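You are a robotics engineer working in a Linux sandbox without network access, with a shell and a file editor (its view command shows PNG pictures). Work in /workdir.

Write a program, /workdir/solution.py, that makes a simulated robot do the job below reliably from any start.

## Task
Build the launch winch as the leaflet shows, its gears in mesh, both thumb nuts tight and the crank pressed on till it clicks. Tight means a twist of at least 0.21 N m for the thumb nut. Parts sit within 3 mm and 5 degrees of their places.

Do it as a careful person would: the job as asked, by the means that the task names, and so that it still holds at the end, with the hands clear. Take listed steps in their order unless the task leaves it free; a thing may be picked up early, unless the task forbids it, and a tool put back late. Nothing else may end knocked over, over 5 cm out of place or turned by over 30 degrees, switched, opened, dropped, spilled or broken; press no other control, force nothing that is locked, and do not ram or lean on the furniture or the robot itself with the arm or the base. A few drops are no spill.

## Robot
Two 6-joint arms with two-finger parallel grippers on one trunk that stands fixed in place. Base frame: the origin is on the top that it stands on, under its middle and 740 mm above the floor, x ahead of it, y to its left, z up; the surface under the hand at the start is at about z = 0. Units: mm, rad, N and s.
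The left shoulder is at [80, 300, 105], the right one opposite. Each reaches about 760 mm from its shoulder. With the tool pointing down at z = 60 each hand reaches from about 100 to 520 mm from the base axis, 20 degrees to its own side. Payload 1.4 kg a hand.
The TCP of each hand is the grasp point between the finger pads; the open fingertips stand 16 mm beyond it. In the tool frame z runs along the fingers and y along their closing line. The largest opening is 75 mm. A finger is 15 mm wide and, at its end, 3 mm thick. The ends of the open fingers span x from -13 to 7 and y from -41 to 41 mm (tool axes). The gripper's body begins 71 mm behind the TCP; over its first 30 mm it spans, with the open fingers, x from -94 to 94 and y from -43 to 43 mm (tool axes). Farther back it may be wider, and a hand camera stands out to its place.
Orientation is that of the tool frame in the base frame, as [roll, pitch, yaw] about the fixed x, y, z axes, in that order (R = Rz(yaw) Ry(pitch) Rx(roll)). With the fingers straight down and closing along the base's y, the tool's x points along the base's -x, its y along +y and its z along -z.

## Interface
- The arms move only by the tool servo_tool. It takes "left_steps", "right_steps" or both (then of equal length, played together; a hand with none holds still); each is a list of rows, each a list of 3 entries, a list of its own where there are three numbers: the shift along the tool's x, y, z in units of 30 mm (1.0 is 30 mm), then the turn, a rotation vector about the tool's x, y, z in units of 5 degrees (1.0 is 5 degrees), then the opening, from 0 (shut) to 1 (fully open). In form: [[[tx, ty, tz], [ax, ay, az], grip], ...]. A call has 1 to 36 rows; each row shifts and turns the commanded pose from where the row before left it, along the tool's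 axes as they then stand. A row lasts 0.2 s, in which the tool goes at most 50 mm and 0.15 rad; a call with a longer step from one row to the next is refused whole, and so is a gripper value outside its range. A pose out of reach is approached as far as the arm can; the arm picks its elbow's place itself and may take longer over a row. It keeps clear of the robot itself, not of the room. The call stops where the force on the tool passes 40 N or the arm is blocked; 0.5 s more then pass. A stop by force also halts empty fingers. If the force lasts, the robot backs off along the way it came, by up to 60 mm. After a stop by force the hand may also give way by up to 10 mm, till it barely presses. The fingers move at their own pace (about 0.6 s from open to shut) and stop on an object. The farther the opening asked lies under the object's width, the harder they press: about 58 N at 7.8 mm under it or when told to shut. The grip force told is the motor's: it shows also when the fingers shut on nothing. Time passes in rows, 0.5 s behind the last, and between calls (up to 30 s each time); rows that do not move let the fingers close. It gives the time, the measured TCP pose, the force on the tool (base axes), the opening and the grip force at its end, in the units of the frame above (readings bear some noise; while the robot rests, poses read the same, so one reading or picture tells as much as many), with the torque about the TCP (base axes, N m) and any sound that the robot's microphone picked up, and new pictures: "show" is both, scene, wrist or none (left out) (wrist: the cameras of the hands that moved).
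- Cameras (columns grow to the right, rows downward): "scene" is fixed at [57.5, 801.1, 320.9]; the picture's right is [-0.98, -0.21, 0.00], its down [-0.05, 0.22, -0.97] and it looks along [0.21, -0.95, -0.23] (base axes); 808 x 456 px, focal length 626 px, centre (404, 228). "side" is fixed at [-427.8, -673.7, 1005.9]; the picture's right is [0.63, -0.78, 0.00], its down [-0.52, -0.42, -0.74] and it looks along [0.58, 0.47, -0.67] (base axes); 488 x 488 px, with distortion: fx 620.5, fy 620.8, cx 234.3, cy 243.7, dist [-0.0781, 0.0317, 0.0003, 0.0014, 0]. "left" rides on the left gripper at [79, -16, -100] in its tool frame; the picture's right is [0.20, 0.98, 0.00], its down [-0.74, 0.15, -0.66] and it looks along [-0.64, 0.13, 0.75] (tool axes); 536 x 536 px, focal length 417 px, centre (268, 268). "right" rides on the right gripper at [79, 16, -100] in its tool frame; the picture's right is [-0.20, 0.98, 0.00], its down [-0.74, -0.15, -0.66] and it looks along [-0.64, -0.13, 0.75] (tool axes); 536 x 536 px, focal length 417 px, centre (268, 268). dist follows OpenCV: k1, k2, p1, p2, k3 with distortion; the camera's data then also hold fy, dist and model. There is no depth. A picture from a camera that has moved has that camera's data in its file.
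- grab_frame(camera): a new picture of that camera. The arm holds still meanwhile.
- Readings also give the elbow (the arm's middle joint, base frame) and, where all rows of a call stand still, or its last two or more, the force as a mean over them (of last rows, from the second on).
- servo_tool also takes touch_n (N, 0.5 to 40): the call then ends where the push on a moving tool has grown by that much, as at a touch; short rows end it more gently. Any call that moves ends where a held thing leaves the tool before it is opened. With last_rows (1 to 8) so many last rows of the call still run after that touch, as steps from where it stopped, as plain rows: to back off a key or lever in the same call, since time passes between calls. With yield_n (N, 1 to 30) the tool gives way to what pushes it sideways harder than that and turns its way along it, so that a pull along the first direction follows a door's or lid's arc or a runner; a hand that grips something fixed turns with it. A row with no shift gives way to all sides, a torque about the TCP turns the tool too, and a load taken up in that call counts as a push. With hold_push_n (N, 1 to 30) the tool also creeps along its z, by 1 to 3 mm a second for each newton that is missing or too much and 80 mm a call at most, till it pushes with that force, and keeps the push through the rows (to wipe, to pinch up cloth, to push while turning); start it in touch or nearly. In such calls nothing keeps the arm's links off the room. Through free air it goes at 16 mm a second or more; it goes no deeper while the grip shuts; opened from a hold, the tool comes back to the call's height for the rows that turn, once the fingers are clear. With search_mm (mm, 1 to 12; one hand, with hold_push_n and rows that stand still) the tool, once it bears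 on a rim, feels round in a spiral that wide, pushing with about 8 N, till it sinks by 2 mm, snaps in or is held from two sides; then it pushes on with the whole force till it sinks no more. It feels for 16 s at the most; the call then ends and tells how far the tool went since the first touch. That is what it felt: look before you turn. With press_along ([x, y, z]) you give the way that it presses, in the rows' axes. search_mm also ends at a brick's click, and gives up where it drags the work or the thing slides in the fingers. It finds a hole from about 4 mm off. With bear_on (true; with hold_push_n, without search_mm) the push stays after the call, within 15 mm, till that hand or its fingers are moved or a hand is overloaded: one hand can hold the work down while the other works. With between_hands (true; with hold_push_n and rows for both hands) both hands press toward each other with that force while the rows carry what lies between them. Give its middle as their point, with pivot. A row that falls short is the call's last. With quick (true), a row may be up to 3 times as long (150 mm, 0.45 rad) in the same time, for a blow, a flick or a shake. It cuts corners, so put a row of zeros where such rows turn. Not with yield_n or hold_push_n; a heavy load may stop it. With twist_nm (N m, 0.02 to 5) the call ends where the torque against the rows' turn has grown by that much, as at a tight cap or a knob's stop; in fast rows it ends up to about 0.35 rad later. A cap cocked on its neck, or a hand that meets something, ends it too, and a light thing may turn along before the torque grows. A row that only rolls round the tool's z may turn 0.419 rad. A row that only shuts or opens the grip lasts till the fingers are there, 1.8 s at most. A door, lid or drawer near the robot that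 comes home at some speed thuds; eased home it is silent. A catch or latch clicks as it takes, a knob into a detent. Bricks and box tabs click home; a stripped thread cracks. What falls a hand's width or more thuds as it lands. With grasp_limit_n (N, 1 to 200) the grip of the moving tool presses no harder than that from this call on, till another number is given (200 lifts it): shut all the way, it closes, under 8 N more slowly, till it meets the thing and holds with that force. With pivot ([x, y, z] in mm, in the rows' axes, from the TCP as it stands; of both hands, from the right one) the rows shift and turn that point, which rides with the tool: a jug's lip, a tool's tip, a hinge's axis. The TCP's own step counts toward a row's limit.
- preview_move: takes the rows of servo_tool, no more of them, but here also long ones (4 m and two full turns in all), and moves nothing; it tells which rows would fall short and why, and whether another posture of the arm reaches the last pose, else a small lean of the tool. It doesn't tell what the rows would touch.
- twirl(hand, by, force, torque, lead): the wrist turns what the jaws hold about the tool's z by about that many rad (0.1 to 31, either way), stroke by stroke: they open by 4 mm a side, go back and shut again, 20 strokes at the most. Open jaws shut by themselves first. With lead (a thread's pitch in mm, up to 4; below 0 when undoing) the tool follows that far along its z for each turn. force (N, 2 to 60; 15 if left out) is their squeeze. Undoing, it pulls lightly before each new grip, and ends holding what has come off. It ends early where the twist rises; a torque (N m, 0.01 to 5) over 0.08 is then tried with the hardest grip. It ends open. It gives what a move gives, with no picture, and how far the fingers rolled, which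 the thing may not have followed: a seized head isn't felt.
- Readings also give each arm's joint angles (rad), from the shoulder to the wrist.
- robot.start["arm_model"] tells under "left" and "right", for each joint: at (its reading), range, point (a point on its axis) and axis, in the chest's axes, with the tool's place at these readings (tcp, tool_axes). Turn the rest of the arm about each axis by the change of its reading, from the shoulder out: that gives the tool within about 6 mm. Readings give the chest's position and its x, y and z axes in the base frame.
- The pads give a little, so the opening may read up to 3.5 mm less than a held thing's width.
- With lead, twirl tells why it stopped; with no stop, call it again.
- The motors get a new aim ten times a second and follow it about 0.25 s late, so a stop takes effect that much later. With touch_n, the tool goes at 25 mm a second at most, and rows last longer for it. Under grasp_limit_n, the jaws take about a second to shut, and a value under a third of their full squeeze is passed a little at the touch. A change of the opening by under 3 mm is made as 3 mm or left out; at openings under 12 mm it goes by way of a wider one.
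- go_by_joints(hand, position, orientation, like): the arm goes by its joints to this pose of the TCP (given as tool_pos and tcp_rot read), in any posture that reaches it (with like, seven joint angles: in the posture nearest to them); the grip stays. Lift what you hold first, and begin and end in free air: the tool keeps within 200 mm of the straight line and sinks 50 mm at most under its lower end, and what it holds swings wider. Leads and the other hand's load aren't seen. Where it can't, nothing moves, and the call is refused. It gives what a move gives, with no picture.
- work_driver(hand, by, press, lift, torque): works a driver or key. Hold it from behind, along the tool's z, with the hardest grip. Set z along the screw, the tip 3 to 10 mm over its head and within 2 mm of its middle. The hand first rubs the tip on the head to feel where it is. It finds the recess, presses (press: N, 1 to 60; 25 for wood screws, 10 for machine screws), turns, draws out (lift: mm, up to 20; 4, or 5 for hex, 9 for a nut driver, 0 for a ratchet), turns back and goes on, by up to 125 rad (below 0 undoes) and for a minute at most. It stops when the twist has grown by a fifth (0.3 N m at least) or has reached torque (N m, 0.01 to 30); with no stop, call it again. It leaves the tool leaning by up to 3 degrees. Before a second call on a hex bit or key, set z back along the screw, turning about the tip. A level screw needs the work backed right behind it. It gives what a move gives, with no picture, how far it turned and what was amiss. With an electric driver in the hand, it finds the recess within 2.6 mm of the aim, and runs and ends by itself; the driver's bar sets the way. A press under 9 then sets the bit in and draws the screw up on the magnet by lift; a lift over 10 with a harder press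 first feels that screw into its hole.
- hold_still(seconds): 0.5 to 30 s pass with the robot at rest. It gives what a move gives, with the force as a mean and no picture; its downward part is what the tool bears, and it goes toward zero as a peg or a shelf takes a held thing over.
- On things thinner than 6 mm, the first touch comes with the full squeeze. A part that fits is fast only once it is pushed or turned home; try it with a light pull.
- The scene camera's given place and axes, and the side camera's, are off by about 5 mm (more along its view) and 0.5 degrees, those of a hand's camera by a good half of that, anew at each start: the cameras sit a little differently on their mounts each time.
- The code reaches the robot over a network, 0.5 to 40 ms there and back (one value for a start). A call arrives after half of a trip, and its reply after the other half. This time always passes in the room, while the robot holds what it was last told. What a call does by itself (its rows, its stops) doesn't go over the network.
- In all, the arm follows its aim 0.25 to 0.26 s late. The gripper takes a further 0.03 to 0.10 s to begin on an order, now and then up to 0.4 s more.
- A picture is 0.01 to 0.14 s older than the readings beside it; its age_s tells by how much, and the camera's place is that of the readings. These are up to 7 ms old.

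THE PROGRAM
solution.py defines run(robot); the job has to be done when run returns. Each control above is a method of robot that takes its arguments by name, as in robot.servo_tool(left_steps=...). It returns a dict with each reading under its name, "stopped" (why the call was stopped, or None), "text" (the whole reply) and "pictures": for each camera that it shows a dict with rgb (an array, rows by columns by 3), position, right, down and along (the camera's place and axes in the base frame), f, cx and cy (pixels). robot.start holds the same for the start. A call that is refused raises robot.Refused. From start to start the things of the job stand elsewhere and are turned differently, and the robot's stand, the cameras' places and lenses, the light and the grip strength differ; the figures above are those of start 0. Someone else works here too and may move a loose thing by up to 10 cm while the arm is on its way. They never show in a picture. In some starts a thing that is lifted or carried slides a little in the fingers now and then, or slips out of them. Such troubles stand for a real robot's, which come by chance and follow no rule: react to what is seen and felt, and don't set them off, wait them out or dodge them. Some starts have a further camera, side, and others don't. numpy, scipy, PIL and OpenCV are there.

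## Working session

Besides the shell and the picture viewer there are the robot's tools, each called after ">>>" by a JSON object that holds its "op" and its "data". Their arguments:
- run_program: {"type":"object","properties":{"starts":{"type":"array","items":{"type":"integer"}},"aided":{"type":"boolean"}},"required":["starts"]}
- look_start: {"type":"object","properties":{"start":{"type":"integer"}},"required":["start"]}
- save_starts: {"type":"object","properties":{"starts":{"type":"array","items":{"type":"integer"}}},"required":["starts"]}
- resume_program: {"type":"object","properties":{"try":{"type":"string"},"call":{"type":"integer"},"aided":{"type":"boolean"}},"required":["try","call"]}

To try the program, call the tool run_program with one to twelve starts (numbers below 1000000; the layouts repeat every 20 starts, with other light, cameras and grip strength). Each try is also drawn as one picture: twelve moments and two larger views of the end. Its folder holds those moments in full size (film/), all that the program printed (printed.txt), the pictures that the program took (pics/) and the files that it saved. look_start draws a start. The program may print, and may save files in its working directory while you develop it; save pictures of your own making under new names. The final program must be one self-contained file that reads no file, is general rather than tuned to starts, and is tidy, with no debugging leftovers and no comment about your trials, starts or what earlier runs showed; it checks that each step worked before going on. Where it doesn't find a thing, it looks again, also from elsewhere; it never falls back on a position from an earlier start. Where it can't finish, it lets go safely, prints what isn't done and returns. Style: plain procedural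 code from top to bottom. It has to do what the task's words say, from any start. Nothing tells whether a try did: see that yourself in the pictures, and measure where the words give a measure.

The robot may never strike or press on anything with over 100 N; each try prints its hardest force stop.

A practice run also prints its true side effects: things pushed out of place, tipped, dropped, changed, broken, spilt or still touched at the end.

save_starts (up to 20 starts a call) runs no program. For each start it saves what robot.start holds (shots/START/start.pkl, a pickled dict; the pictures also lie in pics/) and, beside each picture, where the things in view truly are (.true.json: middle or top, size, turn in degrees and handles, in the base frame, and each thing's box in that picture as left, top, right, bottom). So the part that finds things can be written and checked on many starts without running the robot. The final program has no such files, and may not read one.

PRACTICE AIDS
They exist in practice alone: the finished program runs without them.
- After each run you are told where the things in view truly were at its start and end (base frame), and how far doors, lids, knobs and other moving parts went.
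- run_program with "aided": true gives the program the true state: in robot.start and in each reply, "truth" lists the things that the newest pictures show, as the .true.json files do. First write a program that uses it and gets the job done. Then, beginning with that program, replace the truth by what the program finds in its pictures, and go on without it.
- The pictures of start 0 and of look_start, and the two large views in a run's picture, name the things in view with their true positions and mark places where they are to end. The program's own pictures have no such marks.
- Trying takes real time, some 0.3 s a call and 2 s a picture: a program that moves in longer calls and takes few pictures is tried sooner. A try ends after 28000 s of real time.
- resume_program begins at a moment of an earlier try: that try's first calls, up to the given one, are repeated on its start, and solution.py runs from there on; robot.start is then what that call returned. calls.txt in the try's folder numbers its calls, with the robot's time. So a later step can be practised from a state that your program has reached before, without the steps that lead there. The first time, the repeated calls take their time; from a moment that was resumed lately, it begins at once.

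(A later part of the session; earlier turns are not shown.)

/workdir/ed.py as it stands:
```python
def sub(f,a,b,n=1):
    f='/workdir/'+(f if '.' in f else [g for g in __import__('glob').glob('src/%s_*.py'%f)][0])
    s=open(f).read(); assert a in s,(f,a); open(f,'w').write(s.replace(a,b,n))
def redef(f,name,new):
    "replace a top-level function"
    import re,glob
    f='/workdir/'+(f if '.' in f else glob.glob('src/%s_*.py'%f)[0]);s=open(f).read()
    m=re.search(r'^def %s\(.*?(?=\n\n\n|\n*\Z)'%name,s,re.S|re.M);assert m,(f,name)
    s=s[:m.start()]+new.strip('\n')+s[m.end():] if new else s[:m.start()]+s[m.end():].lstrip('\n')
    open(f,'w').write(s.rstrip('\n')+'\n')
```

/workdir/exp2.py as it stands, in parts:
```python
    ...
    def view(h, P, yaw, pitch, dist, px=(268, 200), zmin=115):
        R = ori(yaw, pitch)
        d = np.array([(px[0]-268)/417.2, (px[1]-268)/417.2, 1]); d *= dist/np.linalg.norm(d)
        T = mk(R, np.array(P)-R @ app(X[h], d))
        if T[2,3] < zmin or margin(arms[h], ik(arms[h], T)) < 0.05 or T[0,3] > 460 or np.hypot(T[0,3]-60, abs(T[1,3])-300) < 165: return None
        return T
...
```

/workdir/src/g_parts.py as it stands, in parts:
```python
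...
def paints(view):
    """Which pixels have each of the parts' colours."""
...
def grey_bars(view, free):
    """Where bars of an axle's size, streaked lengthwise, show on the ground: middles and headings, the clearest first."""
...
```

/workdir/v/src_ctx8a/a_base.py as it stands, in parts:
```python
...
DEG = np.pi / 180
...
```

```bash
cd /workdir; cat src/g_parts.py
```

```text
# ---------------------------------------------------------------- finding the parts

# The parts that a blob of each colour may belong to, and the blob's least and greatest area in square mm.
BLOBS = {'orange': (('bridge',), 900, 9000), 'blue': (('blue gear',), 400, 4500),
         'green': (('green gear',), 400, 4500), 'red': (('drum', 'crank'), 50, 4500),
         'yellow': (('nut', 'pinion'), 150, 2600), 'white': (('short spacer', 'tall spacer'), 50, 750)}
COLOUR = {kind: colour for colour, (kinds, _, _) in BLOBS.items() for kind in kinds}
# The tilts, in degrees, at which a part may lie other than upright.
TILTS = {'pinion': (98,), 'short spacer': (90, 30), 'tall spacer': (90, 30), 'bridge': (),
         'blue gear': (15, 121, 180), 'green gear': (15, 128, 180), 'drum': (15, 120, 180), 'nut': (18, 48, 90, 180)}
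# The crank's pitch and roll on either side, upright and nosed over; and on its back.
CRANK_RESTS = (((12, 92), (12, -92), (0, 0), (33.5, 0)), ((-40, 180),))
SURE, FAIR, LIKELY = 0.82, 0.72, 0.58
# The share of a part's edges that are black on black.
FAINT = {'crank': 0.12}
NEAR = 240.0


def balance_white(view):
    """Takes the mat's colour in a registered picture as this camera's grey."""
    spots = carry(board_pose(), at_height(grid(1, 0.04) * (BOARD_HALF - 12) + BOARD_MIDDLE, BOARD_TOP))
    pixels = project(view, view.camera, spots)
    pixels = pixels[in_sight(view, pixels) & (distance_to('frame', board_pose(), spots) > 25)]
    if len(pixels) > 80:
        view.arm.grey = np.median(np.log(sample(view.rgb, pixels[None])[0] + 8), axis=0)


def paints(view):
    """Which pixels have each of the parts' colours."""
    red, green, blue = np.moveaxis(np.float32(np.log(view.rgb + 8) - view.arm.grey), 2, 0)
    warm, lime = red - green, green - blue
    light = cv2.morphologyEx(blue, cv2.MORPH_TOPHAT, np.ones((33, 33), np.uint8))
    masks = dict(blue=(warm < -0.3) & (lime < -0.35), green=(warm < -0.35) & (lime > 0.18),
                 red=(warm > 0.65) & (lime < 0.4), orange=(warm > 0.45) & (lime > 0.55),
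                 yellow=(warm < 0.5) & (warm > -0.1) & (lime > 0.68),
                 white=(light > 0.25) & (blue > 0) & (np.abs(warm) < 0.13) & (np.abs(lime) < 0.2),
                 grey=(np.abs(warm) < 0.25) & (np.abs(lime) < 0.3),
                 black=(green < -0.7) & (np.abs(warm) < 0.3) & (np.abs(lime) < 0.35))
    return {colour: mask & ~view.mask for colour, mask in masks.items()}


def paint_hull(mask, view, T, corners, low, high):
    """Paints an upright prism with these corners into a mask, if it is in front of the camera."""
    points = carry(T, np.vstack([at_height(corners, low), at_height(corners, high)]))
    if carry(inverse(view.camera), points)[:, 2].min() > 10:
        fill(mask, hull(project(view, view.camera, points)))


def silhouette(view, kind, T):
    mask = np.zeros(view.size, np.uint8)
    for p in solids(kind):
        paint_hull(mask, view, T, outline(p)[::2], p.low, p.high)
    return mask > 0


def grown(mask, by):
    return cv2.dilate(np.uint8(mask), np.ones((2 * by + 1, 2 * by + 1), np.uint8)) > 0


def covered_by(view, things):
    return np.any([view.mask] + [grown(silhouette(view, kind, T), 2) for kind, T in things if kind != 'frame'], axis=0)


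def robot_mask(view):
    """Where the trunk, the arms' feet and the other arm are in a picture."""
    balls = [(*point, 60) for point in np.linspace((0, 0, 10), (-150, 0, 450), 12)]
    for arm in world.arms.values():
        tool, links, _ = chain(arm, joints_now(arm))
        corners = [links[0] * [1, 1, 0], *links[1:3 if arm is view.arm else None]]
        balls += [(*point, 48) for a, b in zip(corners, corners[1:]) for point in np.linspace(a, b, 8)]
        if arm is not view.arm:
            balls += [(*carry(tool, ball[:3]), ball[3] + 12) for ball in moving_balls(arm, opening_of(arm))[::3]]
    mask = np.zeros(view.size, np.uint8)
    for *point, radius in balls:
        depth = carry(inverse(view.camera), point)[2]
        if depth > 1.5 * radius:
            cv2.circle(mask, np.int32(project(view, view.camera, point)).tolist(), int(radius * view.focal / depth), 1, -1)
    return mask > 0


def colour_match(view, kind, T, hidden):
    """The share of a part that has its colour, less the share of its surroundings that has it."""
    if kind not in COLOUR:
        return 1.0
    shape, paint = silhouette(view, kind, T), view.paints[COLOUR[kind]]
    halo = grown(shape, 5) & ~grown(shape, 2)
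    if kind == 'crank':
        paint = paint | view.paints['black'] & shape
    inside, outside = ((paint & area & ~hidden).sum() / max((area & ~hidden).sum(), 20) for area in (shape, halo))
    if COLOUR[kind] == 'white':
        points = carry(T, skin(kind))
        top = 0.8 * points[points[:, 2] > points[:, 2].max() - 3] + 0.2 * carry(T, middle_of(kind))
        top[:, 2] += 0.1 * np.ptp(points[:, 2])
        inside = sample(np.float32(paint), project(view, view.camera, top)[None]).mean()
    if kind == 'bridge':
        yellow_ring = project(view, view.camera, carry(T, at_height(outline(ring(9.4, 0, (0, HOLES[0]))), 8)))
        red_ring = project(view, view.camera, carry(T, at_height(outline(ring(9.4, 0, (0, HOLES[3]))), 8)))
        inside -= 0.6 * sample(np.float32(paint & ~hidden), yellow_ring[None]).mean() + sample(np.float32(view.paints['yellow']), red_ring[None]).mean()
    return inside - 2 * outside


def middle_of(kind):
    return np.array([0, 0, max(p.high for p in solids(kind)) / 2])


def place_of(part):
    return carry(part.pose, middle_of(part.kind))


def is_level(T):
    return abs(T[2, 2]) > np.cos(4 * DEG)


def bearers(things):
    """The broad solids that stand level and so may bear a part, each with its pose."""
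    return [(p, T) for kind, T in [('mat', board_pose()), *things] if T[2, 2] > np.cos(4 * DEG)
            for p in solids(kind) if p.radius + p.half.max() > 14.5]


def landings(view, kind, T, others):
    """The poses along the line of sight at which a part rests on the table or on top of something, the highest first."""
    ray, points = unit(carry(T, middle_of(kind)) - view.camera[:3, 3]), carry(T, skin(kind))
    fall, broad = max(-ray[2], 0.05), bearers(others)
    slides = [(points[:, 2].min() - board_pose()[2, 3] - 0.4) / fall]
    for p, at in broad:
        ways = (points[:, 2] - at[2, 3] - p.high - 0.6) / fall
        meets = (side_distance(p, carry(inverse(at), points + ways[:, None] * ray)) < 1.5) & (ways < slides[0])
        if meets.any():
            slides.append(ways[meets].min())
    slides = np.sort(slides)
    free = np.diff(slides, prepend=-np.inf) > 4
    for p, at in broad:
        local = carry(inverse(at), points + slides[:, None, None] * ray)
        free &= ~((side_distance(p, local) < -2) & (local[..., 2] > p.low - 1) & (local[..., 2] < p.high - 2)).any(1)
    return [shifted(T, slide * ray) for slide in (slides[free] if free.any() else slides[:1])]


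def laid(view, kind, T, others):
    """The nearest pose along the line of sight at which a part rests on something."""
    return min(landings(view, kind, T, others), key=lambda landing: abs(landing[2, 3] - T[2, 3]))


def rests(kind, lot):
    """The ways in which a part may lie: lot 0 has the usual ones, lot 1 the rarer, lot 2 chance ones, as if it leant on something."""
    step = 15 if kind in ('crank', 'bridge', 'pinion') else 30
    headings = [spin(Z, yaw) for yaw in np.arange(0, 360, step) * DEG]
    if lot == 2 and kind == 'bridge':
        return [turn @ pose(turn=tilt) for turn in headings for tilt in world.chance.normal(0, (0.15, 0.4, 0), (30, 3))]
    if lot == 2:
        return [pose(turn=turn) for turn in Rotation.random(1500 if kind == 'crank' else 400, world.chance).as_rotvec()]
    if kind == 'crank':
        return [turn @ spin(Y, pitch * DEG) @ spin(X, roll * DEG) for turn in headings for pitch, roll in CRANK_RESTS[lot]]
    level = headings if kind == 'bridge' else headings[:1]
    return [turn @ spin(Y, tilt * DEG) for tilt in TILTS[kind] for turn in (headings if tilt < 180 else level)] if lot else level


def footprint(view, mask):
    """A mask's middle on the ground, and a complex number whose angle is twice its heading and whose size tells how slim it is."""
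    spots = on_level(view, np.argwhere(mask[::2, ::2])[:, ::-1] * 2, 20)
    middle = spots.mean(0)
    around = (spots - middle) @ [1, 1j, 0]
    return middle, (around ** 2).sum() / (np.abs(around) ** 2 + 1e-9).sum()


def guesses_at(view, kind, turns, blob, others, hidden):
    """A part in the likeliest of these orientations, resting where its colour covers a blob."""
    pixel, (middle, slimness), starts, guesses = np.argwhere(blob).mean(0)[::-1], footprint(view, blob), [], []
    all_painted = kind != 'crank' and COLOUR[kind] != 'white'
    for turn in turns:
        anchor = np.array([KNOB, 0, 29]) if kind == 'crank' else middle_of(kind) * (1 if all_painted or not is_level(turn) else 1.8)
        spot = on_level(view, pixel, BOARD_TOP + carry(turn, anchor)[2] - carry(turn, skin(kind))[:, 2].min())
        starts += landings(view, kind, pose(spot) @ turn @ pose(-anchor), others)
    for T in starts:
        overlap = colour_match(view, kind, T, hidden) if kind == 'crank' else 0.0
        for _ in range(3 * all_painted):
            shape = silhouette(view, kind, T) & ~hidden
            overlap = (shape & blob).sum() / (shape | blob).sum()
            if overlap < 0.15:
                break
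            at, slim = footprint(view, shape)
            swing = np.angle(slimness / slim) / 2 * (abs(slimness) > 0.7 and (kind == 'bridge' or not is_level(T)))
            T = laid(view, kind, shifted(turned_about(T, at, np.clip(swing, -0.1, 0.1) * Z), middle - at), others)
        guesses.append((overlap, T))
    guesses.sort(key=lambda guess: -guess[0])
    poses = [T for _, T in guesses[:6 if all_painted else 20 if kind == 'crank' else None]]
    if kind == 'bridge' and poses:
        return [poses[0] @ spin(Z, turn) @ pose(along * Y) for turn in (0, np.pi) for along in range(-100, 101, 5)]
    return poses


def in_own_axes(T, spread):
    """The covariance, in a pose's own axes, for shifts and turns of this spread along the base's."""
    R = np.kron(np.eye(2), T[:3, :3])
    return R.T @ np.diag(np.square(spread)) @ R


def teeth_of(kind):
    return [p.teeth for p in SHAPES[kind] if p.teeth]


def matched(view, kind, poses, others, reach):
    """These poses, each shifted to where its edges show best; the best first."""
    trials = []
    for T in poses:
        points, ways = visible_edges(view, view.camera, kind, T, others)
        if len(points) > 12:
            score, moved = best_shift(view, inverse(view.camera) @ T, points, ways, reach, max(1.0, reach / 6))
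            trials.append((score, shifted(T, carry(view.camera @ moved, middle_of(kind)) - carry(T, middle_of(kind)))))
    return [T for _, T in sorted(trials, key=lambda trial: -trial[0])]


def fit_part(view, kind, T, doubt, others, centre=None):
    """Fits a part's edges, trying each way that its teeth may stand. Gives its pose and the share of edges found."""
    def sights(at):
        return [(view, view.camera, *visible_edges(view, view.camera, kind, at, others))]

    teeth = teeth_of(kind)
    rounds = [np.arange(-2, 3) / 5 / teeth[0], np.arange(-3, 4) / 28][:len(teeth)] if teeth else [np.zeros(1)]
    centre, found = T if centre is None else centre, 0.0
    for turns, reach, reaches in zip(rounds, (2, 0), ((4, 3, 2, 2), (2, 2))):
        for start in matched(view, kind, [T @ spin(Z, 2 * np.pi * turn) for turn in turns], others, reach)[:1]:
            turn = spin(Z, offset(centre, start)[5] if teeth else 0)
            R = np.kron(np.eye(2), turn[:3, :3])
            centre, doubt = centre @ turn, R.T @ doubt @ R
            T, _, found = fit_edges(sights, start, doubt, reaches, centre)
    return T, found


def share_shown(view, kind, T, others):
    """How much of a part is in the picture and not hidden."""
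    points = carry(T, skin(kind))
    shown = in_sight(view, project(view, view.camera, points))
    for other, at in others:
        shown &= ~hidden_by(other, at, view.camera[:3, 3], points + 1.5 * Z, 0.5)
    return shown.mean()


def steady(kind, T, others):
    """Whether a part's weight lies over the points where it touches something."""
    points = carry(T, skin(kind))
    gaps = np.min([points[:, 2] - ground_at(points)] + [distance_to(other, at, points) for other, at in others], axis=0)
    feet = points[gaps < max(gaps.min(), 0) + 3.5, :2]
    return cv2.pointPolygonTest(hull(feet), tuple(points[:, :2].mean(0)), True) > -5


def oddness(view, kind, T, others, hidden):
    """What speaks against a fitted part: a wrong colour, little of it in sight, no support, something in its place."""
    lying = laid(view, kind, T, others)
    core = 0.7 * carry(T, skin(kind)) + 0.3 * carry(T, middle_of(kind))
    built = [('frame', board_pose())] + [(part.kind, part.pose) for part in world.parts if part.fixed]
    return (0.8 * max(0.65 - colour_match(view, kind, T, hidden), 0)
            + 0.7 * max((0.3 if kind == 'bridge' else 0.6) - share_shown(view, kind, T, others), 0)
            + 0.02 * min(abs(T[2, 3] - lying[2, 3]), 6) + 0.04 * (T[2, 2] < np.cos(4 * DEG)) + 0.12 * (not steady(kind, lying, others))
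            + 0.3 * any(distance_to(other, at, core).min() < -3 for other, at in built))


def fit_lying(view, kind, poses, others, hidden, reach):
    """The best of these guesses for a part on the ground, fitted: its merit, kind and pose."""
    fits, (height, lean) = [(0.0, kind, None)], (1.5, 0.3 * DEG) if view.registered else (3.5, 1.0 * DEG)
    for T in matched(view, kind, poses, others, reach)[:3]:
        for rank, tilt in enumerate((lean,) if is_level(T) else (2 * DEG, 8 * DEG, 8 * DEG)):
            lying = laid(view, kind, aligned(T, np.sign(T[2, 2]) * Z) if is_level(T) else T, others)
            T, found = fit_part(view, kind, lying, in_own_axes(lying, (4, 4, height, tilt, tilt, 8 * DEG)), others)
            if found > 0.4:
                fits.append((found + FAINT.get(kind, 0) - oddness(view, kind, T, others, hidden) - 0.015 * rank, kind, T))
    return max(fits, key=lambda fit: fit[0])


def fit_blob(view, kinds, blob, others, hidden):
    """The part that best explains a blob of colour: its merit, kind and pose."""
    pixel = np.argwhere(blob).mean(0)[::-1]
    distance = np.linalg.norm(on_level(view, pixel, 20) - view.camera[:3, 3])
    known = [part for part in world.parts + [new_part('bridge', board_pose() @ pose(BRIDGE_REST))]
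             if not part.fixed and (silhouette(view, part.kind, part.pose) & blob).any()]
    cut = (grown(blob, 2) & view.mask).any() or blob[[0, -1]].any() or blob[:, [0, -1]].any()
    thorough = not cut or distance < NEAR or kinds[0] == 'bridge'
    fits = []
    for lot in (None, 0, 1, 2)[:2 + thorough + (distance < NEAR and not world.astray.isdisjoint(kinds))]:
        for kind in kinds:
            poses = ([part.pose for part in known if part.kind == kind] if lot is None
                     else guesses_at(view, kind, rests(kind, lot), blob, others, hidden))
            fits.append(fit_lying(view, kind, poses, others, hidden, 6 * view.focal / distance))
        best = max(fits, key=lambda fit: fit[0])
        if best[0] > (FAIR if lot == 1 else SURE if thorough else LIKELY) and (lot is not None or COLOUR[kinds[0]] != 'white'):
            break
    return best


def within_bounds(view, spot, distance, margin):
    """Whether a spot is near enough to the camera, and not on the leaflet or beyond the board's surroundings."""
    return np.linalg.norm(spot - view.camera[:3, 3]) < distance and room_in_bounds(pose(spot)[None], np.zeros((1, 4)))[0] > margin


def blobs_of(view, colour, taken):
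    """The blobs of a colour that are of a part's size, near enough, and not explained yet."""
    kinds, least, most = BLOBS[colour]
    paint = cv2.morphologyEx(np.uint8(view.paints[colour]), cv2.MORPH_CLOSE, np.ones((3, 3), np.uint8))
    count, labels, stats, pixels = cv2.connectedComponentsWithStats(paint)
    for label in np.argsort(-stats[1:, cv2.CC_STAT_AREA]) + 1:
        spot = on_level(view, pixels[label], 20)
        away, size = spot - view.camera[:3, 3], stats[label, cv2.CC_STAT_AREA]
        area = size * ((away @ view.camera[:3, 2]) / view.focal) ** 2 * (unit(away) @ view.camera[:3, 2])
        if size > 40 and least < area < most and within_bounds(view, spot, 450, -12) and taken[labels == label].mean() < 0.6:
            yield labels == label, area


def new_part(kind, T, merit=LIKELY, view=0, distance=500.0):
    """A loose part, with how well, in which picture and from how far it was seen."""
    return SimpleNamespace(kind=kind, pose=T, fixed=False, step=None, merit=merit, view=view, distance=distance)


def note_part(view, merit, kind, T):
    """Enters a find in the list of parts, unless it was seen better before."""
    find = new_part(kind, T, merit, view.number, np.linalg.norm(carry(T, middle_of(kind)) - view.camera[:3, 3]))
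    same = [part for part in world.parts if not part.fixed and COLOUR.get(part.kind) == COLOUR.get(kind)
            and np.linalg.norm(place_of(part) - place_of(find)) < (60 if kind == 'bridge' else 18)]
    if not same:
        world.parts.append(find)
    elif find.distance < NEAR or find.merit - find.distance / 1000 > same[0].merit - same[0].distance / 1000:
        vars(same[0]).update(vars(find))
    else:
        same[0].view = view.number


def loose_parts(kind):
    return [part for part in world.parts if part.kind == kind and not part.fixed]


def forget(part):
    world.parts = [other for other in world.parts if other is not part]


def gone_astray(kind, spot):
    """Notes that a part may now lie anyhow, somewhere near this spot."""
    world.astray.add(kind)
    world.missed = spot


def plainly_shown(view, part):
    """Whether a part's place is in the picture, near, and not hidden."""
    share = share_shown(view, part.kind, part.pose, things_in(view, but=part))
    return share > (0.4 if part.kind == 'bridge' else 0.8) and np.linalg.norm(place_of(part) - view.camera[:3, 3]) < 330


def see_parts(view):
    """Brings the list of loose parts up to date with a picture."""
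    taken = robot_mask(view)
    for colour, (kinds, _, _) in BLOBS.items():
        loose = [part for part in world.parts if not part.fixed and part.kind in kinds]
        others = [(kind, T) for kind, T in things_in(view) if not any(T is part.pose for part in loose)]
        hidden = covered_by(view, others) | frame_marks(view)
        explained = taken | hidden
        for blob, area in blobs_of(view, colour, explained):
            fitting = [kind for kind in kinds if colour != 'red' or (kind == 'drum') == (area > 450)]
            merit, kind, T = fit_blob(view, fitting, blob, others, hidden)
            if merit > LIKELY:
                note_part(view, merit, kind, T)
                explained |= grown(silhouette(view, kind, T), 3)
            else:
                view.puzzles.append((fitting, on_level(view, np.argwhere(blob).mean(0)[::-1], 20)))
        for part in loose:
            if part.view != view.number and plainly_shown(view, part):
                nearer = np.linalg.norm(place_of(part) - view.camera[:3, 3]) < part.distance
                if colour_match(view, part.kind, part.pose, hidden) < 0.15 or nearer and part.merit < 0.7:
                    forget(part)


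def frame_marks(view):
    """Where the frame's rings, posts and label are in a picture."""
    mask = np.zeros(view.size, np.uint8)
    marks = [prism(15, PLATE_TOP, PLATE_TOP, (0, y)) for y in HOLES[::3]] + [prism(9, PLATE_TOP, STUD_TOP, (0, y)) for y in POSTS]
    for p in marks + [prism(0.5, BOARD_TOP + 3, PLATE_TOP - 2, (-36, 0), (0, 55))]:
        paint_hull(mask, view, board_pose(), outline(p), p.low, p.high)
    return mask > 0


def stands_at(view, kind, T, others, play=0.6):
    """Fits a part that should stand at this pose, held at its foot. Gives its pose and its merit."""
    T, found = fit_part(view, kind, T, np.diag(np.r_[play, play, 1.5, 2 * DEG, 2 * DEG, 8 * DEG] ** 2), others)
    return T, found + FAINT.get(kind, 0) - 0.25 * np.clip(0.5 - colour_match(view, kind, T, covered_by(view, others)), 0, 0.5)


def check_place(view, part):
    """Whether a fitted part shows in its place; if so, its pose is updated."""
    T, merit = stands_at(view, part.kind, part.pose, things_in(view, but=part))
    good = merit > 0.55 and abs(T[2, 3] - part.pose[2, 3]) < (4.0 if part.kind in ('nut', 'crank') else 2.5)
    if good:
        part.pose, part.merit = T, merit
    return good


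def see_axles(view):
    """Checks the holes of the rack for axles."""
    for at in RACK:
        T = board_pose() @ pose((*at, BOARD_TOP))
        there = [part for part in loose_parts('axle') if np.linalg.norm(place_of(part) - carry(T, middle_of('axle'))) < 8]
        part = there[0] if there else new_part('axle', T)
        distance = np.linalg.norm(place_of(part) - view.camera[:3, 3])
        others = things_in(view, but=part)
        shown, every = visible_edges(view, view.camera, 'axle', T, others)[0], edges_of('axle', T, view.camera[:3, 3])[0]
        if distance < 300 and len(shown) > 0.4 * len(every):
            T, merit = stands_at(view, 'axle', T, others, 0.6 if view.registered else 2.0)
            if merit > 0.7:
                note_part(view, merit, 'axle', T)
            elif merit < 0.4 and view.registered:
                forget(part)


def in_rack(part):
    return is_level(part.pose) and min(np.linalg.norm(carry(inverse(board_pose()), place_of(part))[:2] - RACK, axis=1)) < 8


def grey_bars(view, free):
    """Where bars of an axle's size, streaked lengthwise, show on the ground: middles and headings, the clearest first."""
    middle = on_level(view, view.centre, 20)
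    pixels = project(view, view.camera, middle + at_height(grid(250, 1), 0).reshape(501, 501, 3))
    free = sample(np.float32(free), pixels) * in_sight(view, pixels)
    level, finds = np.dstack([sample(view.tones.mean(2), pixels), free]), []
    for yaw in np.arange(0, 180, 6):
        turn = cv2.getRotationMatrix2D((250, 250), float(yaw), 1)
        tones, free = cv2.split(cv2.warpAffine(level, turn, (501, 501)))
        free = cv2.erode(free, np.ones((3, 9)))
        across, along = (np.abs(cv2.blur(np.gradient(tones, axis=axis), (9, 1))) for axis in (0, 1))
        streaks = np.clip((across - 2 * along - 0.03) / 0.15, 0, 1) * free
        inner, outer = (cv2.blur(streaks, size) / np.maximum(cv2.blur(free, size), 0.6) for size in ((64, 11), (96, 27)))
        score = inner - 0.9 * outer
        for row, column in np.argwhere((score == cv2.dilate(score, np.ones((21, 41)))) & (score > 0.2)):
            x, y = cv2.invertAffineTransform(turn) @ (column, row, 1) - 250
            finds.append((score[row, column], middle + (x, y, 0), yaw * DEG))
    bars = []
    for _, spot, yaw in sorted(finds, key=lambda find: -find[0]):
        if all(np.linalg.norm(spot - other) > 25 for other, _ in bars) and within_bounds(view, spot, 380, 10):
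            bars.append((spot, yaw))
    return bars


def board_lines(view):
    """Where the sides of the frame's plate, of the rack and of the board are in a picture."""
    mask, eye = np.zeros(view.size, np.uint8), carry(inverse(board_pose()), view.camera[:3, 3])
    for p in (PLATE, RACK_BAR, BOARD, BORDER):
        corners = outline(p)
        for a, b in zip(corners, np.roll(corners, -1, 0)):
            facing = np.cross(np.r_[b - a, 0], Z)[:2] @ (eye[:2] - a) > 0
            stops = np.linspace(a, b, 2 + int(np.linalg.norm(b - a) / 40))
            for ends in zip(stops, stops[1:]):
                paint_hull(mask, view, board_pose(), ends, p.low if facing else p.high, p.high)
    return grown(mask, 3)


def rod_scores(view, middle, axis, across, hidden):
    """For shifts along and across an axle, how much its length is streaked alike, and what is beside and past it not."""
    pixels = project(view, view.camera, middle + np.arange(-80, 81, 2)[:, None, None] * axis + np.arange(-21, 22)[:, None] * across)
    shown = np.float32(cv2.erode(np.uint8(in_sight(view, pixels) & (sample(np.float32(hidden), pixels) < 0.5)), np.ones((1, 3))))
    slopes = np.gradient(sample(view.tones, pixels), axis=1) * shown[..., None]

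    def stretch(values, first, last):
        return values[np.arange(25, 56) + np.arange(first, last + 1)[:, None]].mean(0)

    def band(values, width=13):
        return cv2.blur(np.float32(values), (width, 1))[:, 13:-13] * width + 1e-6

    def likeness(first, last, if_hidden):
        like = (stretch(slopes, first, last) * body).sum(2) + if_hidden * power * (1 - stretch(shown, first, last))
        return np.clip(np.abs(band(like)) / band(power), 0, 1)

    share = stretch(shown, -15, 15) + 1e-3
    body = stretch(slopes, -15, 15) / share[..., None]
    power = (body ** 2).sum(2)
    ends = likeness(-16, -12, 0.7) - likeness(-24, -19, 0.3), likeness(12, 16, 0.7) - likeness(19, 24, 0.3)
    alike = band(power) / band(stretch(slopes ** 2, -15, 15).sum(2) / share)
    alone = band(power) / (band(power, 27) + 0.6)
    ridge = 1 - np.linalg.norm(band(body), axis=2) / band(np.sqrt(power))
    grey = band(stretch(sample(np.float32(view.paints['grey']), pixels), -15, 15), 7) / 7
    return (np.maximum(0.75 * np.min(ends, 0) + 0.25 * np.max(ends, 0), 0) * alike * alone
            * np.clip([ridge / 0.7, grey / 0.6, band(share) / 8, band(share) / 8], 0, 1).prod(0))


def likeliest_rod(view, T, hidden):
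    """The best score for an axle near this pose, and its pose then."""
    middle, trials = carry(T, middle_of('axle')), []
    for swing in np.arange(-8, 9, 2) * DEG:
        at = turned_about(T, middle, swing * Z)
        across = unit(np.cross(at[:3, 2], middle - view.camera[:3, 3]))
        scores = rod_scores(view, middle, at[:3, 2], across, hidden)
        i, j = np.unravel_index(scores.argmax(), scores.shape)
        trials.append((scores.max(), shifted(at, (2 * i - 30) * at[:3, 2] + (j - 8) * across)))
    return max(trials, key=lambda trial: trial[0])


def tilted_rods(view, T, others):
    """Poses in which an axle looks much as in this one, but leans on something."""
    ends, eye, poses = carry(T, [0 * Z, 70 * Z]), view.camera[:3, 3], []
    for tilt in (-24, -14, 14, 24):
        foot, head = eye + (ends - eye) * (1 + np.array([[1], [-1]]) * 35 * np.sin(tilt * DEG) / (eye[2] - ends[:, 2:]))
        at = aligned(shifted(T, (foot + head) / 2 - 35 * unit(head - foot) - ends[0]), unit(head - foot))
        poses += [rest for rest in landings(view, 'axle', at, others) if steady('axle', rest, others)]
    return poses


def see_stray_axles(view):
    """Looks for axles that lie or stand outside the rack."""
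    strays = [part for part in loose_parts('axle') if not in_rack(part)]
    others = [(kind, T) for kind, T in things_in(view) if not any(T is part.pose for part in strays)]
    hidden = covered_by(view, others) | frame_marks(view) | robot_mask(view) | board_lines(view)
    guesses = [(0.15, part.pose) for part in strays]
    for spot, yaw in grey_bars(view, view.paints['grey'] & ~hidden)[:6]:
        guesses.append((0, laid(view, 'axle', pose(spot) @ spin(Z, yaw) @ pose(-35 * X, 90 * DEG * Y), others)))
        if abs(wrapped(heading(spot - view.camera[:3, 3]) - yaw, np.pi)) < 10 * DEG:
            guesses += [(-0.1, T) for T in landings(view, 'axle', pose(spot - 35 * Z), others)]
    finds = [(bonus, *likeliest_rod(view, T, hidden)) for bonus, T in guesses]
    for bonus, score, T in sorted(finds, key=lambda find: -find[1] - min(find[0], 0)):
        shape, T = silhouette(view, 'axle', T), laid(view, 'axle', T, others)
        if score + bonus > 0.33 and within_bounds(view, carry(T, middle_of('axle')), 400, 18) and hidden[shape].mean() < 0.55:
            near = np.linalg.norm(T[:3, 3] - view.camera[:3, 3]) < NEAR + 35
            ways = [T] + (tilted_rods(view, T, others) if near and not is_level(T) else [])
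            merit, _, fitted = max((fit_lying(view, 'axle', [rest], others, hidden, 6) for rest in ways), key=lambda fit: fit[0])
            note_part(view, 0.4 + 0.6 * score, 'axle', fitted if merit > 0.55 else T)
            hidden |= grown(shape, 4)
    for part in strays:
        if part.view != view.number and plainly_shown(view, part) and np.linalg.norm(place_of(part) - view.camera[:3, 3]) < part.distance + 30:
            forget(part)
```

```bash
cd /workdir; cat src/c_arm.py | sed -n 1,118p; grep -n "^def \|^[A-Z_, ]* = " src/b_shapes.py src/d_vision.py src/f_find.py; cat t39.py
```

```text
# ---------------------------------------------------------------- the arms

JOINTS = [0, 1, 3, 4, 5, 6]
SAG = np.array([0, -0.5, 0.2, -1.5, -3.0, 0]) * DEG
ARM_DOUBT = np.r_[np.array([0.7, 1.0, 1.0, 2.0, 2.0, 2.5]) * DEG, np.array([0.01, 0.8, 0.8, 1.2, 1.5, 0.3]) * DEG,
                  [0.3, 0.3, 0.8], np.full(3, 0.2 * DEG), [1.5, 1.0, 1.0]]
JOINT_NOISE = np.array([0.06, 0.05, 0.05, 0.07, 0.1, 0.12]) * DEG
ARM_STATES = len(ARM_DOUBT)


def read_tool(hand, reply=None):
    reply = reply or world.reply
    return pose(reply[hand + '_tool_pos'], Rotation.from_euler('xyz', reply[hand + '_tcp_rot']).as_rotvec())


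def axes_pose(axes, position):
    return pose(position, Rotation.from_matrix(np.array(axes).T).as_rotvec())


def make_arm(start, hand):
    """The arm's chain, from the model that the robot gives."""
    model = start['arm_model'][hand]
    chest = axes_pose(start['chest axes'], start['chest position'])
    arm = SimpleNamespace(hand=hand, at=np.array(model['at'])[JOINTS], limits=np.array(model['range'])[JOINTS],
                          points=carry(chest, np.array(model['point'])[JOINTS]),
                          axes=unit(np.array(model['axis'])[JOINTS] @ chest[:3, :3].T),
                          tool=chest @ axes_pose(model['tool_axes'], model['tcp']), held=None, grip=1.0,
                          parked=False, grey=None, slip=np.eye(4), failures=[])
    arm.screws = [np.vstack([np.c_[np.cross(np.eye(3), axis), np.cross(point, axis)], np.zeros(4)])
                  for point, axis in zip(arm.points, arm.axes)]
    base, shoulder, elbow, wrist, cross, roll = arm.points
    centre = cross + arm.axes[4] * ((roll - cross) @ arm.axes[4])
    arm.centre = carry(inverse(arm.tool), centre)
    arm.shoulder = np.array([np.linalg.norm((shoulder - base)[:2]), shoulder[2]])
    arm.lengths = np.linalg.norm([elbow - shoulder, wrist - elbow, centre - wrist], axis=1)
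    arm.signs = np.sign(np.sum(arm.axes * [Z, Y, Y, Y, X, Z], axis=1))
    arm.zero = arm.at - arm.signs * link_angles(arm, arm.tool[None])[0]
    picture = start['pictures'][hand]
    camera = axes_pose([picture['right'], picture['down'], picture['along']], picture['position'])
    arm.mount = inverse(read_tool(hand, start)) @ camera
    arm.states = slice(HANDS.index(hand) * ARM_STATES, (HANDS.index(hand) + 1) * ARM_STATES)
    return arm


def link_angles(arm, tools):
    """The angles between the links for these tool poses; nan where they are out of reach."""
    centre = tools[:, :3, :3] @ arm.centre + tools[:, :3, 3] - arm.points[0] * [1, 1, 0]
    swing = np.arctan2(centre[:, 1], centre[:, 0])
    R = Rotation.from_rotvec(-swing[:, None] * Z).as_matrix() @ tools[:, :3, :3] @ DOWN[:3, :3]
    pitch, tip = np.arctan2(R[:, 0, 2], R[:, 2, 2]), -np.arcsin(np.clip(R[:, 1, 2], -1, 1))
    roll = np.arctan2(R[:, 1, 0], R[:, 1, 1])
    upper, fore, hand = arm.lengths
    out = np.hypot(centre[:, 0], centre[:, 1]) + hand * np.sin(pitch) - arm.shoulder[0]
    up = centre[:, 2] + hand * np.cos(pitch) - arm.shoulder[1]
    cosine = (out ** 2 + up ** 2 - upper ** 2 - fore ** 2) / (2 * upper * fore)
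    bend = np.arccos(np.where(np.abs(cosine) < 1, cosine, np.nan))
    lift = np.arctan2(out, up) - np.arctan2(fore * np.sin(bend), upper + fore * np.cos(bend))
    return np.c_[swing, lift, bend, pitch - lift - bend, tip, roll]


def joints_for(arm, tools):
    return arm.zero + arm.signs * link_angles(arm, np.reshape(tools, (-1, 4, 4)))


def chain(arm, joints):
    """The tool's pose, and each joint's point and axis, for one or many sets of joint angles."""
    T, points, axes = np.eye(4), [], []
    for i, (point, axis) in enumerate(zip(arm.points, arm.axes)):
        angle = (joints[..., i] - arm.at[i])[..., None, None]
        T = T @ (np.eye(4) + np.sin(angle) * arm.screws[i] + (1 - np.cos(angle)) * arm.screws[i] @ arm.screws[i])
        points.append(T[..., :3, :3] @ point + T[..., :3, 3])
        axes.append(T[..., :3, :3] @ axis)
    return T @ arm.tool, np.stack(points, -2), np.stack(axes, -2)


def joint_errors(arm, joints, state):
    """By how much the joints truly differ from their readings: offsets, and sag under the hand's weight."""
    T, points, axes = chain(arm, joints)
    levers = np.cross(axes, (T @ [-30, 0, -130, 1])[..., None, :3] - points)[..., 2] / 300
    return state[:6] + (SAG + state[6:12]) * levers


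def true_tool(arm, joints, state=None):
    state = world.state[arm.states] if state is None else state
    return shifted(chain(arm, joints + joint_errors(arm, joints, state))[0], state[18:21])


def readings_for(arm, tools):
    """What the joints read when the tool truly has these poses; nan where they are out of reach."""
    state = world.state[arm.states]
    joints = joints_for(arm, shifted(tools, -state[18:21]))
    return joints - joint_errors(arm, joints - state[:6], state)


def leeway(arm, joints):
    """How far the nearest joint is from the end of its range."""
    return np.nan_to_num(np.minimum(joints - arm.limits[:, 0], arm.limits[:, 1] - joints), nan=-1).min(-1)


def joints_now(arm):
    return joints_for(arm, read_tool(arm.hand))[0]


def tool_now(arm):
    """The tool's true pose: the model's, and what the last picture showed it to be off by."""
    return arm.slip @ true_tool(arm, joints_now(arm))


def camera_mount(arm, state=None):
    state = world.state[arm.states] if state is None else state
    return nudged(arm.mount, state[12:18])


def board_pose(state=None):
    x, y, z, yaw = (world.state if state is None else state)[-4:]
    return pose((x, y, z), Z * yaw)


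src/b_shapes.py:3:def prism(radius, low, high, at=(0, 0), half=(0, 0), teeth=0, rims='tb', step=2.0):
src/b_shapes.py:9:def ring(radius, height, at=(0, 0), half=(0, 0), step=2.0):
src/b_shapes.py:14:BOARD_TOP, PLATE_TOP, POST_TOP, STUD_TOP = 8.6, 26.6, 72.6, 92.6
src/b_shapes.py:15:BOARD_MIDDLE, BOARD_HALF = np.array([35.0, 0.0]), np.array([150.0, 320.0])
src/b_shapes.py:16:HOLES, HOLE_DEPTH = (57.0, 17.0, -23.0, -63.0), 14.0
src/b_shapes.py:17:POSTS = (105.0, -105.0)
src/b_shapes.py:18:RACK, RACK_TOP = [(-60.0, y) for y in (178.0, 214.0, 250.0, 286.0)], 21.5
src/b_shapes.py:19:BRIDGE_REST = (123.0, 0.0, 18.6)
src/b_shapes.py:20:PEG = (130.0, 200.0)
src/b_shapes.py:21:KNOB = 23.8
src/b_shapes.py:22:TOOTH_DEPTH, TOOTH_TIP, TOOTH_ROOT = 4.05, 0.093, 0.334
src/b_shapes.py:23:FIRST_TOOTH = {12: 0.0, 28: np.pi / 28}
src/b_shapes.py:24:WHEEL, SMALL_WHEEL = prism(30, 0.8, 7.6, teeth=28), prism(14.1, 7.6, 17.2, teeth=12, rims='t')
src/b_shapes.py:25:BOARD = prism(1, 0, BOARD_TOP - 0.3, BOARD_MIDDLE, BOARD_HALF - 1, rims='')
src/b_shapes.py:26:BORDER = ring(0.1, BOARD_TOP, BOARD_MIDDLE, BOARD_HALF - 4.1, step=8)
src/b_shapes.py:27:PLATE = prism(8.3, BOARD_TOP, PLATE_TOP - 0.3, half=(27.7, 111.7), rims='t', step=5)
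src/b_shapes.py:28:RACK_BAR = prism(3, BOARD_TOP, RACK_TOP - 0.2, (-60, 232), (11, 67), rims='t', step=5)
src/b_shapes.py:30:SHAPES = {
src/b_shapes.py:59:def tooth_radius(p, angle):
src/b_shapes.py:65:def side_distance(p, xy, toothed=False):
src/b_shapes.py:73:def solids(kind):
src/b_shapes.py:77:def distance_to(kind, T, points):
src/b_shapes.py:89:def outline(p):
src/b_shapes.py:100:def rim_samples(p):
src/b_shapes.py:116:def at_height(xy, height):
src/b_shapes.py:120:def edges_of(kind, T, eye):
src/b_shapes.py:140:def hidden_by(kind, T, eye, points, margin):
src/b_shapes.py:159:FINGER = {name: np.array(corner) for name, corner in dict(
src/b_shapes.py:163:FINGER_PIECES = (('tip_near', 'tip_far', 'tip_back', 'knuckle', 'pad_far', 'flank_far', 'root_near'),
src/b_shapes.py:165:RAIL, SLIDER = np.array([4.8, 0, -72.9]), np.array([11.2, 0, -66.7])
src/b_shapes.py:168:def finger_corners(names, side, opening):
src/d_vision.py:3:def project(view, camera, points):
src/d_vision.py:8:def on_level(view, pixels, height):
src/d_vision.py:15:def fill(mask, pixels, value=1):
src/d_vision.py:19:def hull(pixels):
src/d_vision.py:23:def hand_mask(view, arm, opening):
src/d_vision.py:35:def finger_depths(arm, opening):
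src/d_vision.py:51:def make_view(arm, picture):
src/d_vision.py:63:def place_view(view):
src/d_vision.py:68:def sample(image, pixels):
src/d_vision.py:72:def in_sight(view, pixels):
src/d_vision.py:77:def before_hand(view, camera, points):
src/d_vision.py:86:def pixels_and_normals(view, camera, points, ways):
src/d_vision.py:92:def nearest_edges(view, pixels, normals, reach):
src/d_vision.py:109:def edge_score(view, pixels, normals, shifts):
src/d_vision.py:116:def grid(reach, step):
src/d_vision.py:121:def best_shift(view, T, points, ways, reach, step):
src/d_vision.py:130:def rarity(normals):
src/d_vision.py:135:def fit_edges(sights, start, doubt, reaches, centre=None):
src/d_vision.py:164:        T = nudged(T, step)
src/d_vision.py:169:def things_in(view, but=None):
src/d_vision.py:179:def visible_edges(view, camera, kind, T, others):
src/d_vision.py:193:def calibrate_mount(arm, views):
src/d_vision.py:223:def board_in_camera(view, state, joints):
src/d_vision.py:228:def register(view, starts=None, play=1.0):
src/f_find.py:3:BOARD_DOUBT = np.array([25.0, 25.0, 0.5, 4 * DEG])
src/f_find.py:6:def allow_for_shift():
src/f_find.py:11:def ring_spots(level, inner, outer):
src/f_find.py:21:def board_through(eye, yellow_ray, red_ray, up):
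src/f_find.py:29:def find_board(view):
from dev import *
import zlib,sys
def cases():
    for run,n,z,Ts,sh in pickle.load(open('v/axb.pkl','rb')):
        w,hand,cam,reg=pickle.loads(zlib.decompress(z));vars(world).update(w);arm=world.arms[hand]
        v=make_view(arm,world.reply['pictures'][hand]);v.camera=cam;v.registered=reg;v.paints=paints(v)
        yield run[-2:],n,v,Ts,sh
def err(T,U):
    d=carry(T,35*Z)-carry(U,35*Z);a=d@U[:3,2]
    return abs(a),np.linalg.norm(d-a*U[:3,2]),np.arccos(min(abs(T[:3,2]@U[:3,2]),1))/DEG
if __name__=='__main__':
    pos=hit=ghost=0;miss_=[];gh=[];errs=[];t0=time.time()
    for run,n,v,Ts,sh in cases():
        see_stray_axles(v);f=[p for p in loose_parts('axle') if not in_rack(p)]
        for T,s in zip(Ts,sh):
            m=[p for p in f if np.all(np.array(err(p.pose,T))<(25,12,20))];f=[p for p in f if not any(p is q for q in m)]
            if s>0.6:
                pos+=1;d=np.linalg.norm(carry(T,35*Z)-v.camera[:3,3])
                if m: hit+=1;errs.append(err(m[0].pose,T)+(d,abs(m[0].pose[2,2]-T[2,2]*np.sign(m[0].pose[:3,2]@T[:3,2]))/DEG,abs(T[2,2])>.1))
                else: miss_.append('%s:%d(%.1f,d%.0f)'%(run,n,s,d))
        gh+=['%s:%d(%.2f)'%(run,n,p.merit) for p in f]
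    print('hit',hit,'of',pos,'ghosts',len(gh),'%.0fs'%(time.time()-t0),'err50',np.median(errs,0),'err90',np.percentile(errs,90,0));print('miss',*miss_);print('ghost',*gh)
    E=np.array(errs);print('near',np.percentile(E[(E[:,3]<240)&(E[:,5]==0)],(50,75,90,100),0));print('tilted',E[E[:,5]>0])
```

```bash
cd /workdir; export OMP_NUM_THREADS=1; cp -r src v/src_ctx9a; python3 - <<'P'
from ed import *
sub('g',"grey_bars(view, view.paints['grey'] & ~hidden)[:6]","grey_bars(view, view.paints['grey'] & ~hidden)[:12]")
sub('g',"for swing in np.arange(-8, 9, 2) * DEG:","for swing in np.arange(-12, 13, 2) * DEG:")
P
cat dev.py; python3 t39.py; nproc
```

```text
import glob,pickle,os,json,time
for _f in sorted(glob.glob('/workdir/src/[a-y]*.py')): exec(compile(open(_f).read(),_f,'exec'))
np.set_printoptions(suppress=True,linewidth=200,precision=2)
def init(start,board=None):
    world.reply=start;world.parts=[];world.pictures=0;world.board_found=board is not None
    world.state=np.zeros(2*ARM_STATES+4);world.doubt=np.diag(np.r_[ARM_DOUBT,ARM_DOUBT,30,30,.5,5*DEG]**2)
    if board is not None: world.state[-4:-2]=board
    world.arms={h:make_arm(start,h) for h in HANDS}
def overlay(view,items,s=2,crop=None,rot=True,raw=None):
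    im=cv2.resize(np.uint8(np.clip(view.tones**2-4,0,255))[:,:,::-1],None,fx=s,fy=s,interpolation=cv2.INTER_CUBIC)
    for kind,T in items:
        P,W=visible_edges(view,view.camera,kind,T,[o for o in items if o[1] is not T])
        for x,y in (project(view,view.camera,carry(T,P))+.5)*s-.5:
            cv2.circle(im,(int(x*8),int(y*8)),7,(255,0,255) if 'green' in kind else (0,255,0),-1,cv2.LINE_AA,3)
    if crop is not None:
        c=(project(view,view.camera,np.array(crop[0],float))+.5)*s;im=cv2.getRectSubPix(im,(crop[1],crop[1]),tuple(c))
    return np.ascontiguousarray(im[::-1,::-1]) if rot else im
def tile(ims,cols,name='v/a.png'):
    ims=list(ims)
    while len(ims)%cols: ims.append(ims[0]*0)
    cv2.imwrite(name,np.vstack([np.hstack(ims[i:i+cols]) for i in range(0,len(ims),cols)]))
hit 101 of 121 ghosts 22 84s err50 [  0.96   1.71   0.83 258.23   0.13   0.  ] err90 [  5.75   6.88   2.98 334.89   2.18   0.  ]
miss 41:197(1.0,d249) 41:310(0.9,d371) 41:463(0.7,d297) 41:134(0.7,d198) 41:480(0.8,d276) 44:472(1.0,d166) 47:134(0.6,d187) 56:400(1.0,d378) 56:306(1.0,d243) 56:571(1.0,d336) 56:248(1.0,d303) 56:228(1.0,d304) 56:184(1.0,d204) 56:279(0.7,d377) 56:344(1.0,d304) 56:467(1.0,d256) 56:587(1.0,d176) 56:206(1.0,d262) 56:584(0.9,d328) 59:131(0.7,d306)
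ghost 41:398(0.63) 44:211(0.60) 44:162(0.61) 44:290(0.62) 46:203(0.61) 46:196(0.62) 46:164(0.63) 50:332(0.68) 56:400(0.68) 56:367(0.63) 56:306(0.71) 56:571(0.70) 56:248(0.89) 56:228(0.89) 56:184(0.61) 56:344(0.66) 56:344(0.62) 56:467(0.63) 56:206(0.63) 56:584(0.62) 59:86(0.66) t0:57(0.67)
near [[  2.78   2.3    0.97 188.19   0.     0.  ]
 [  4.77   4.11   1.48 192.57   0.44   0.  ]
 [  7.93   9.24   2.93 217.07   2.81   0.  ]
 [ 12.98  10.87   4.66 238.41   4.19   0.  ]]
tilted []
1
```

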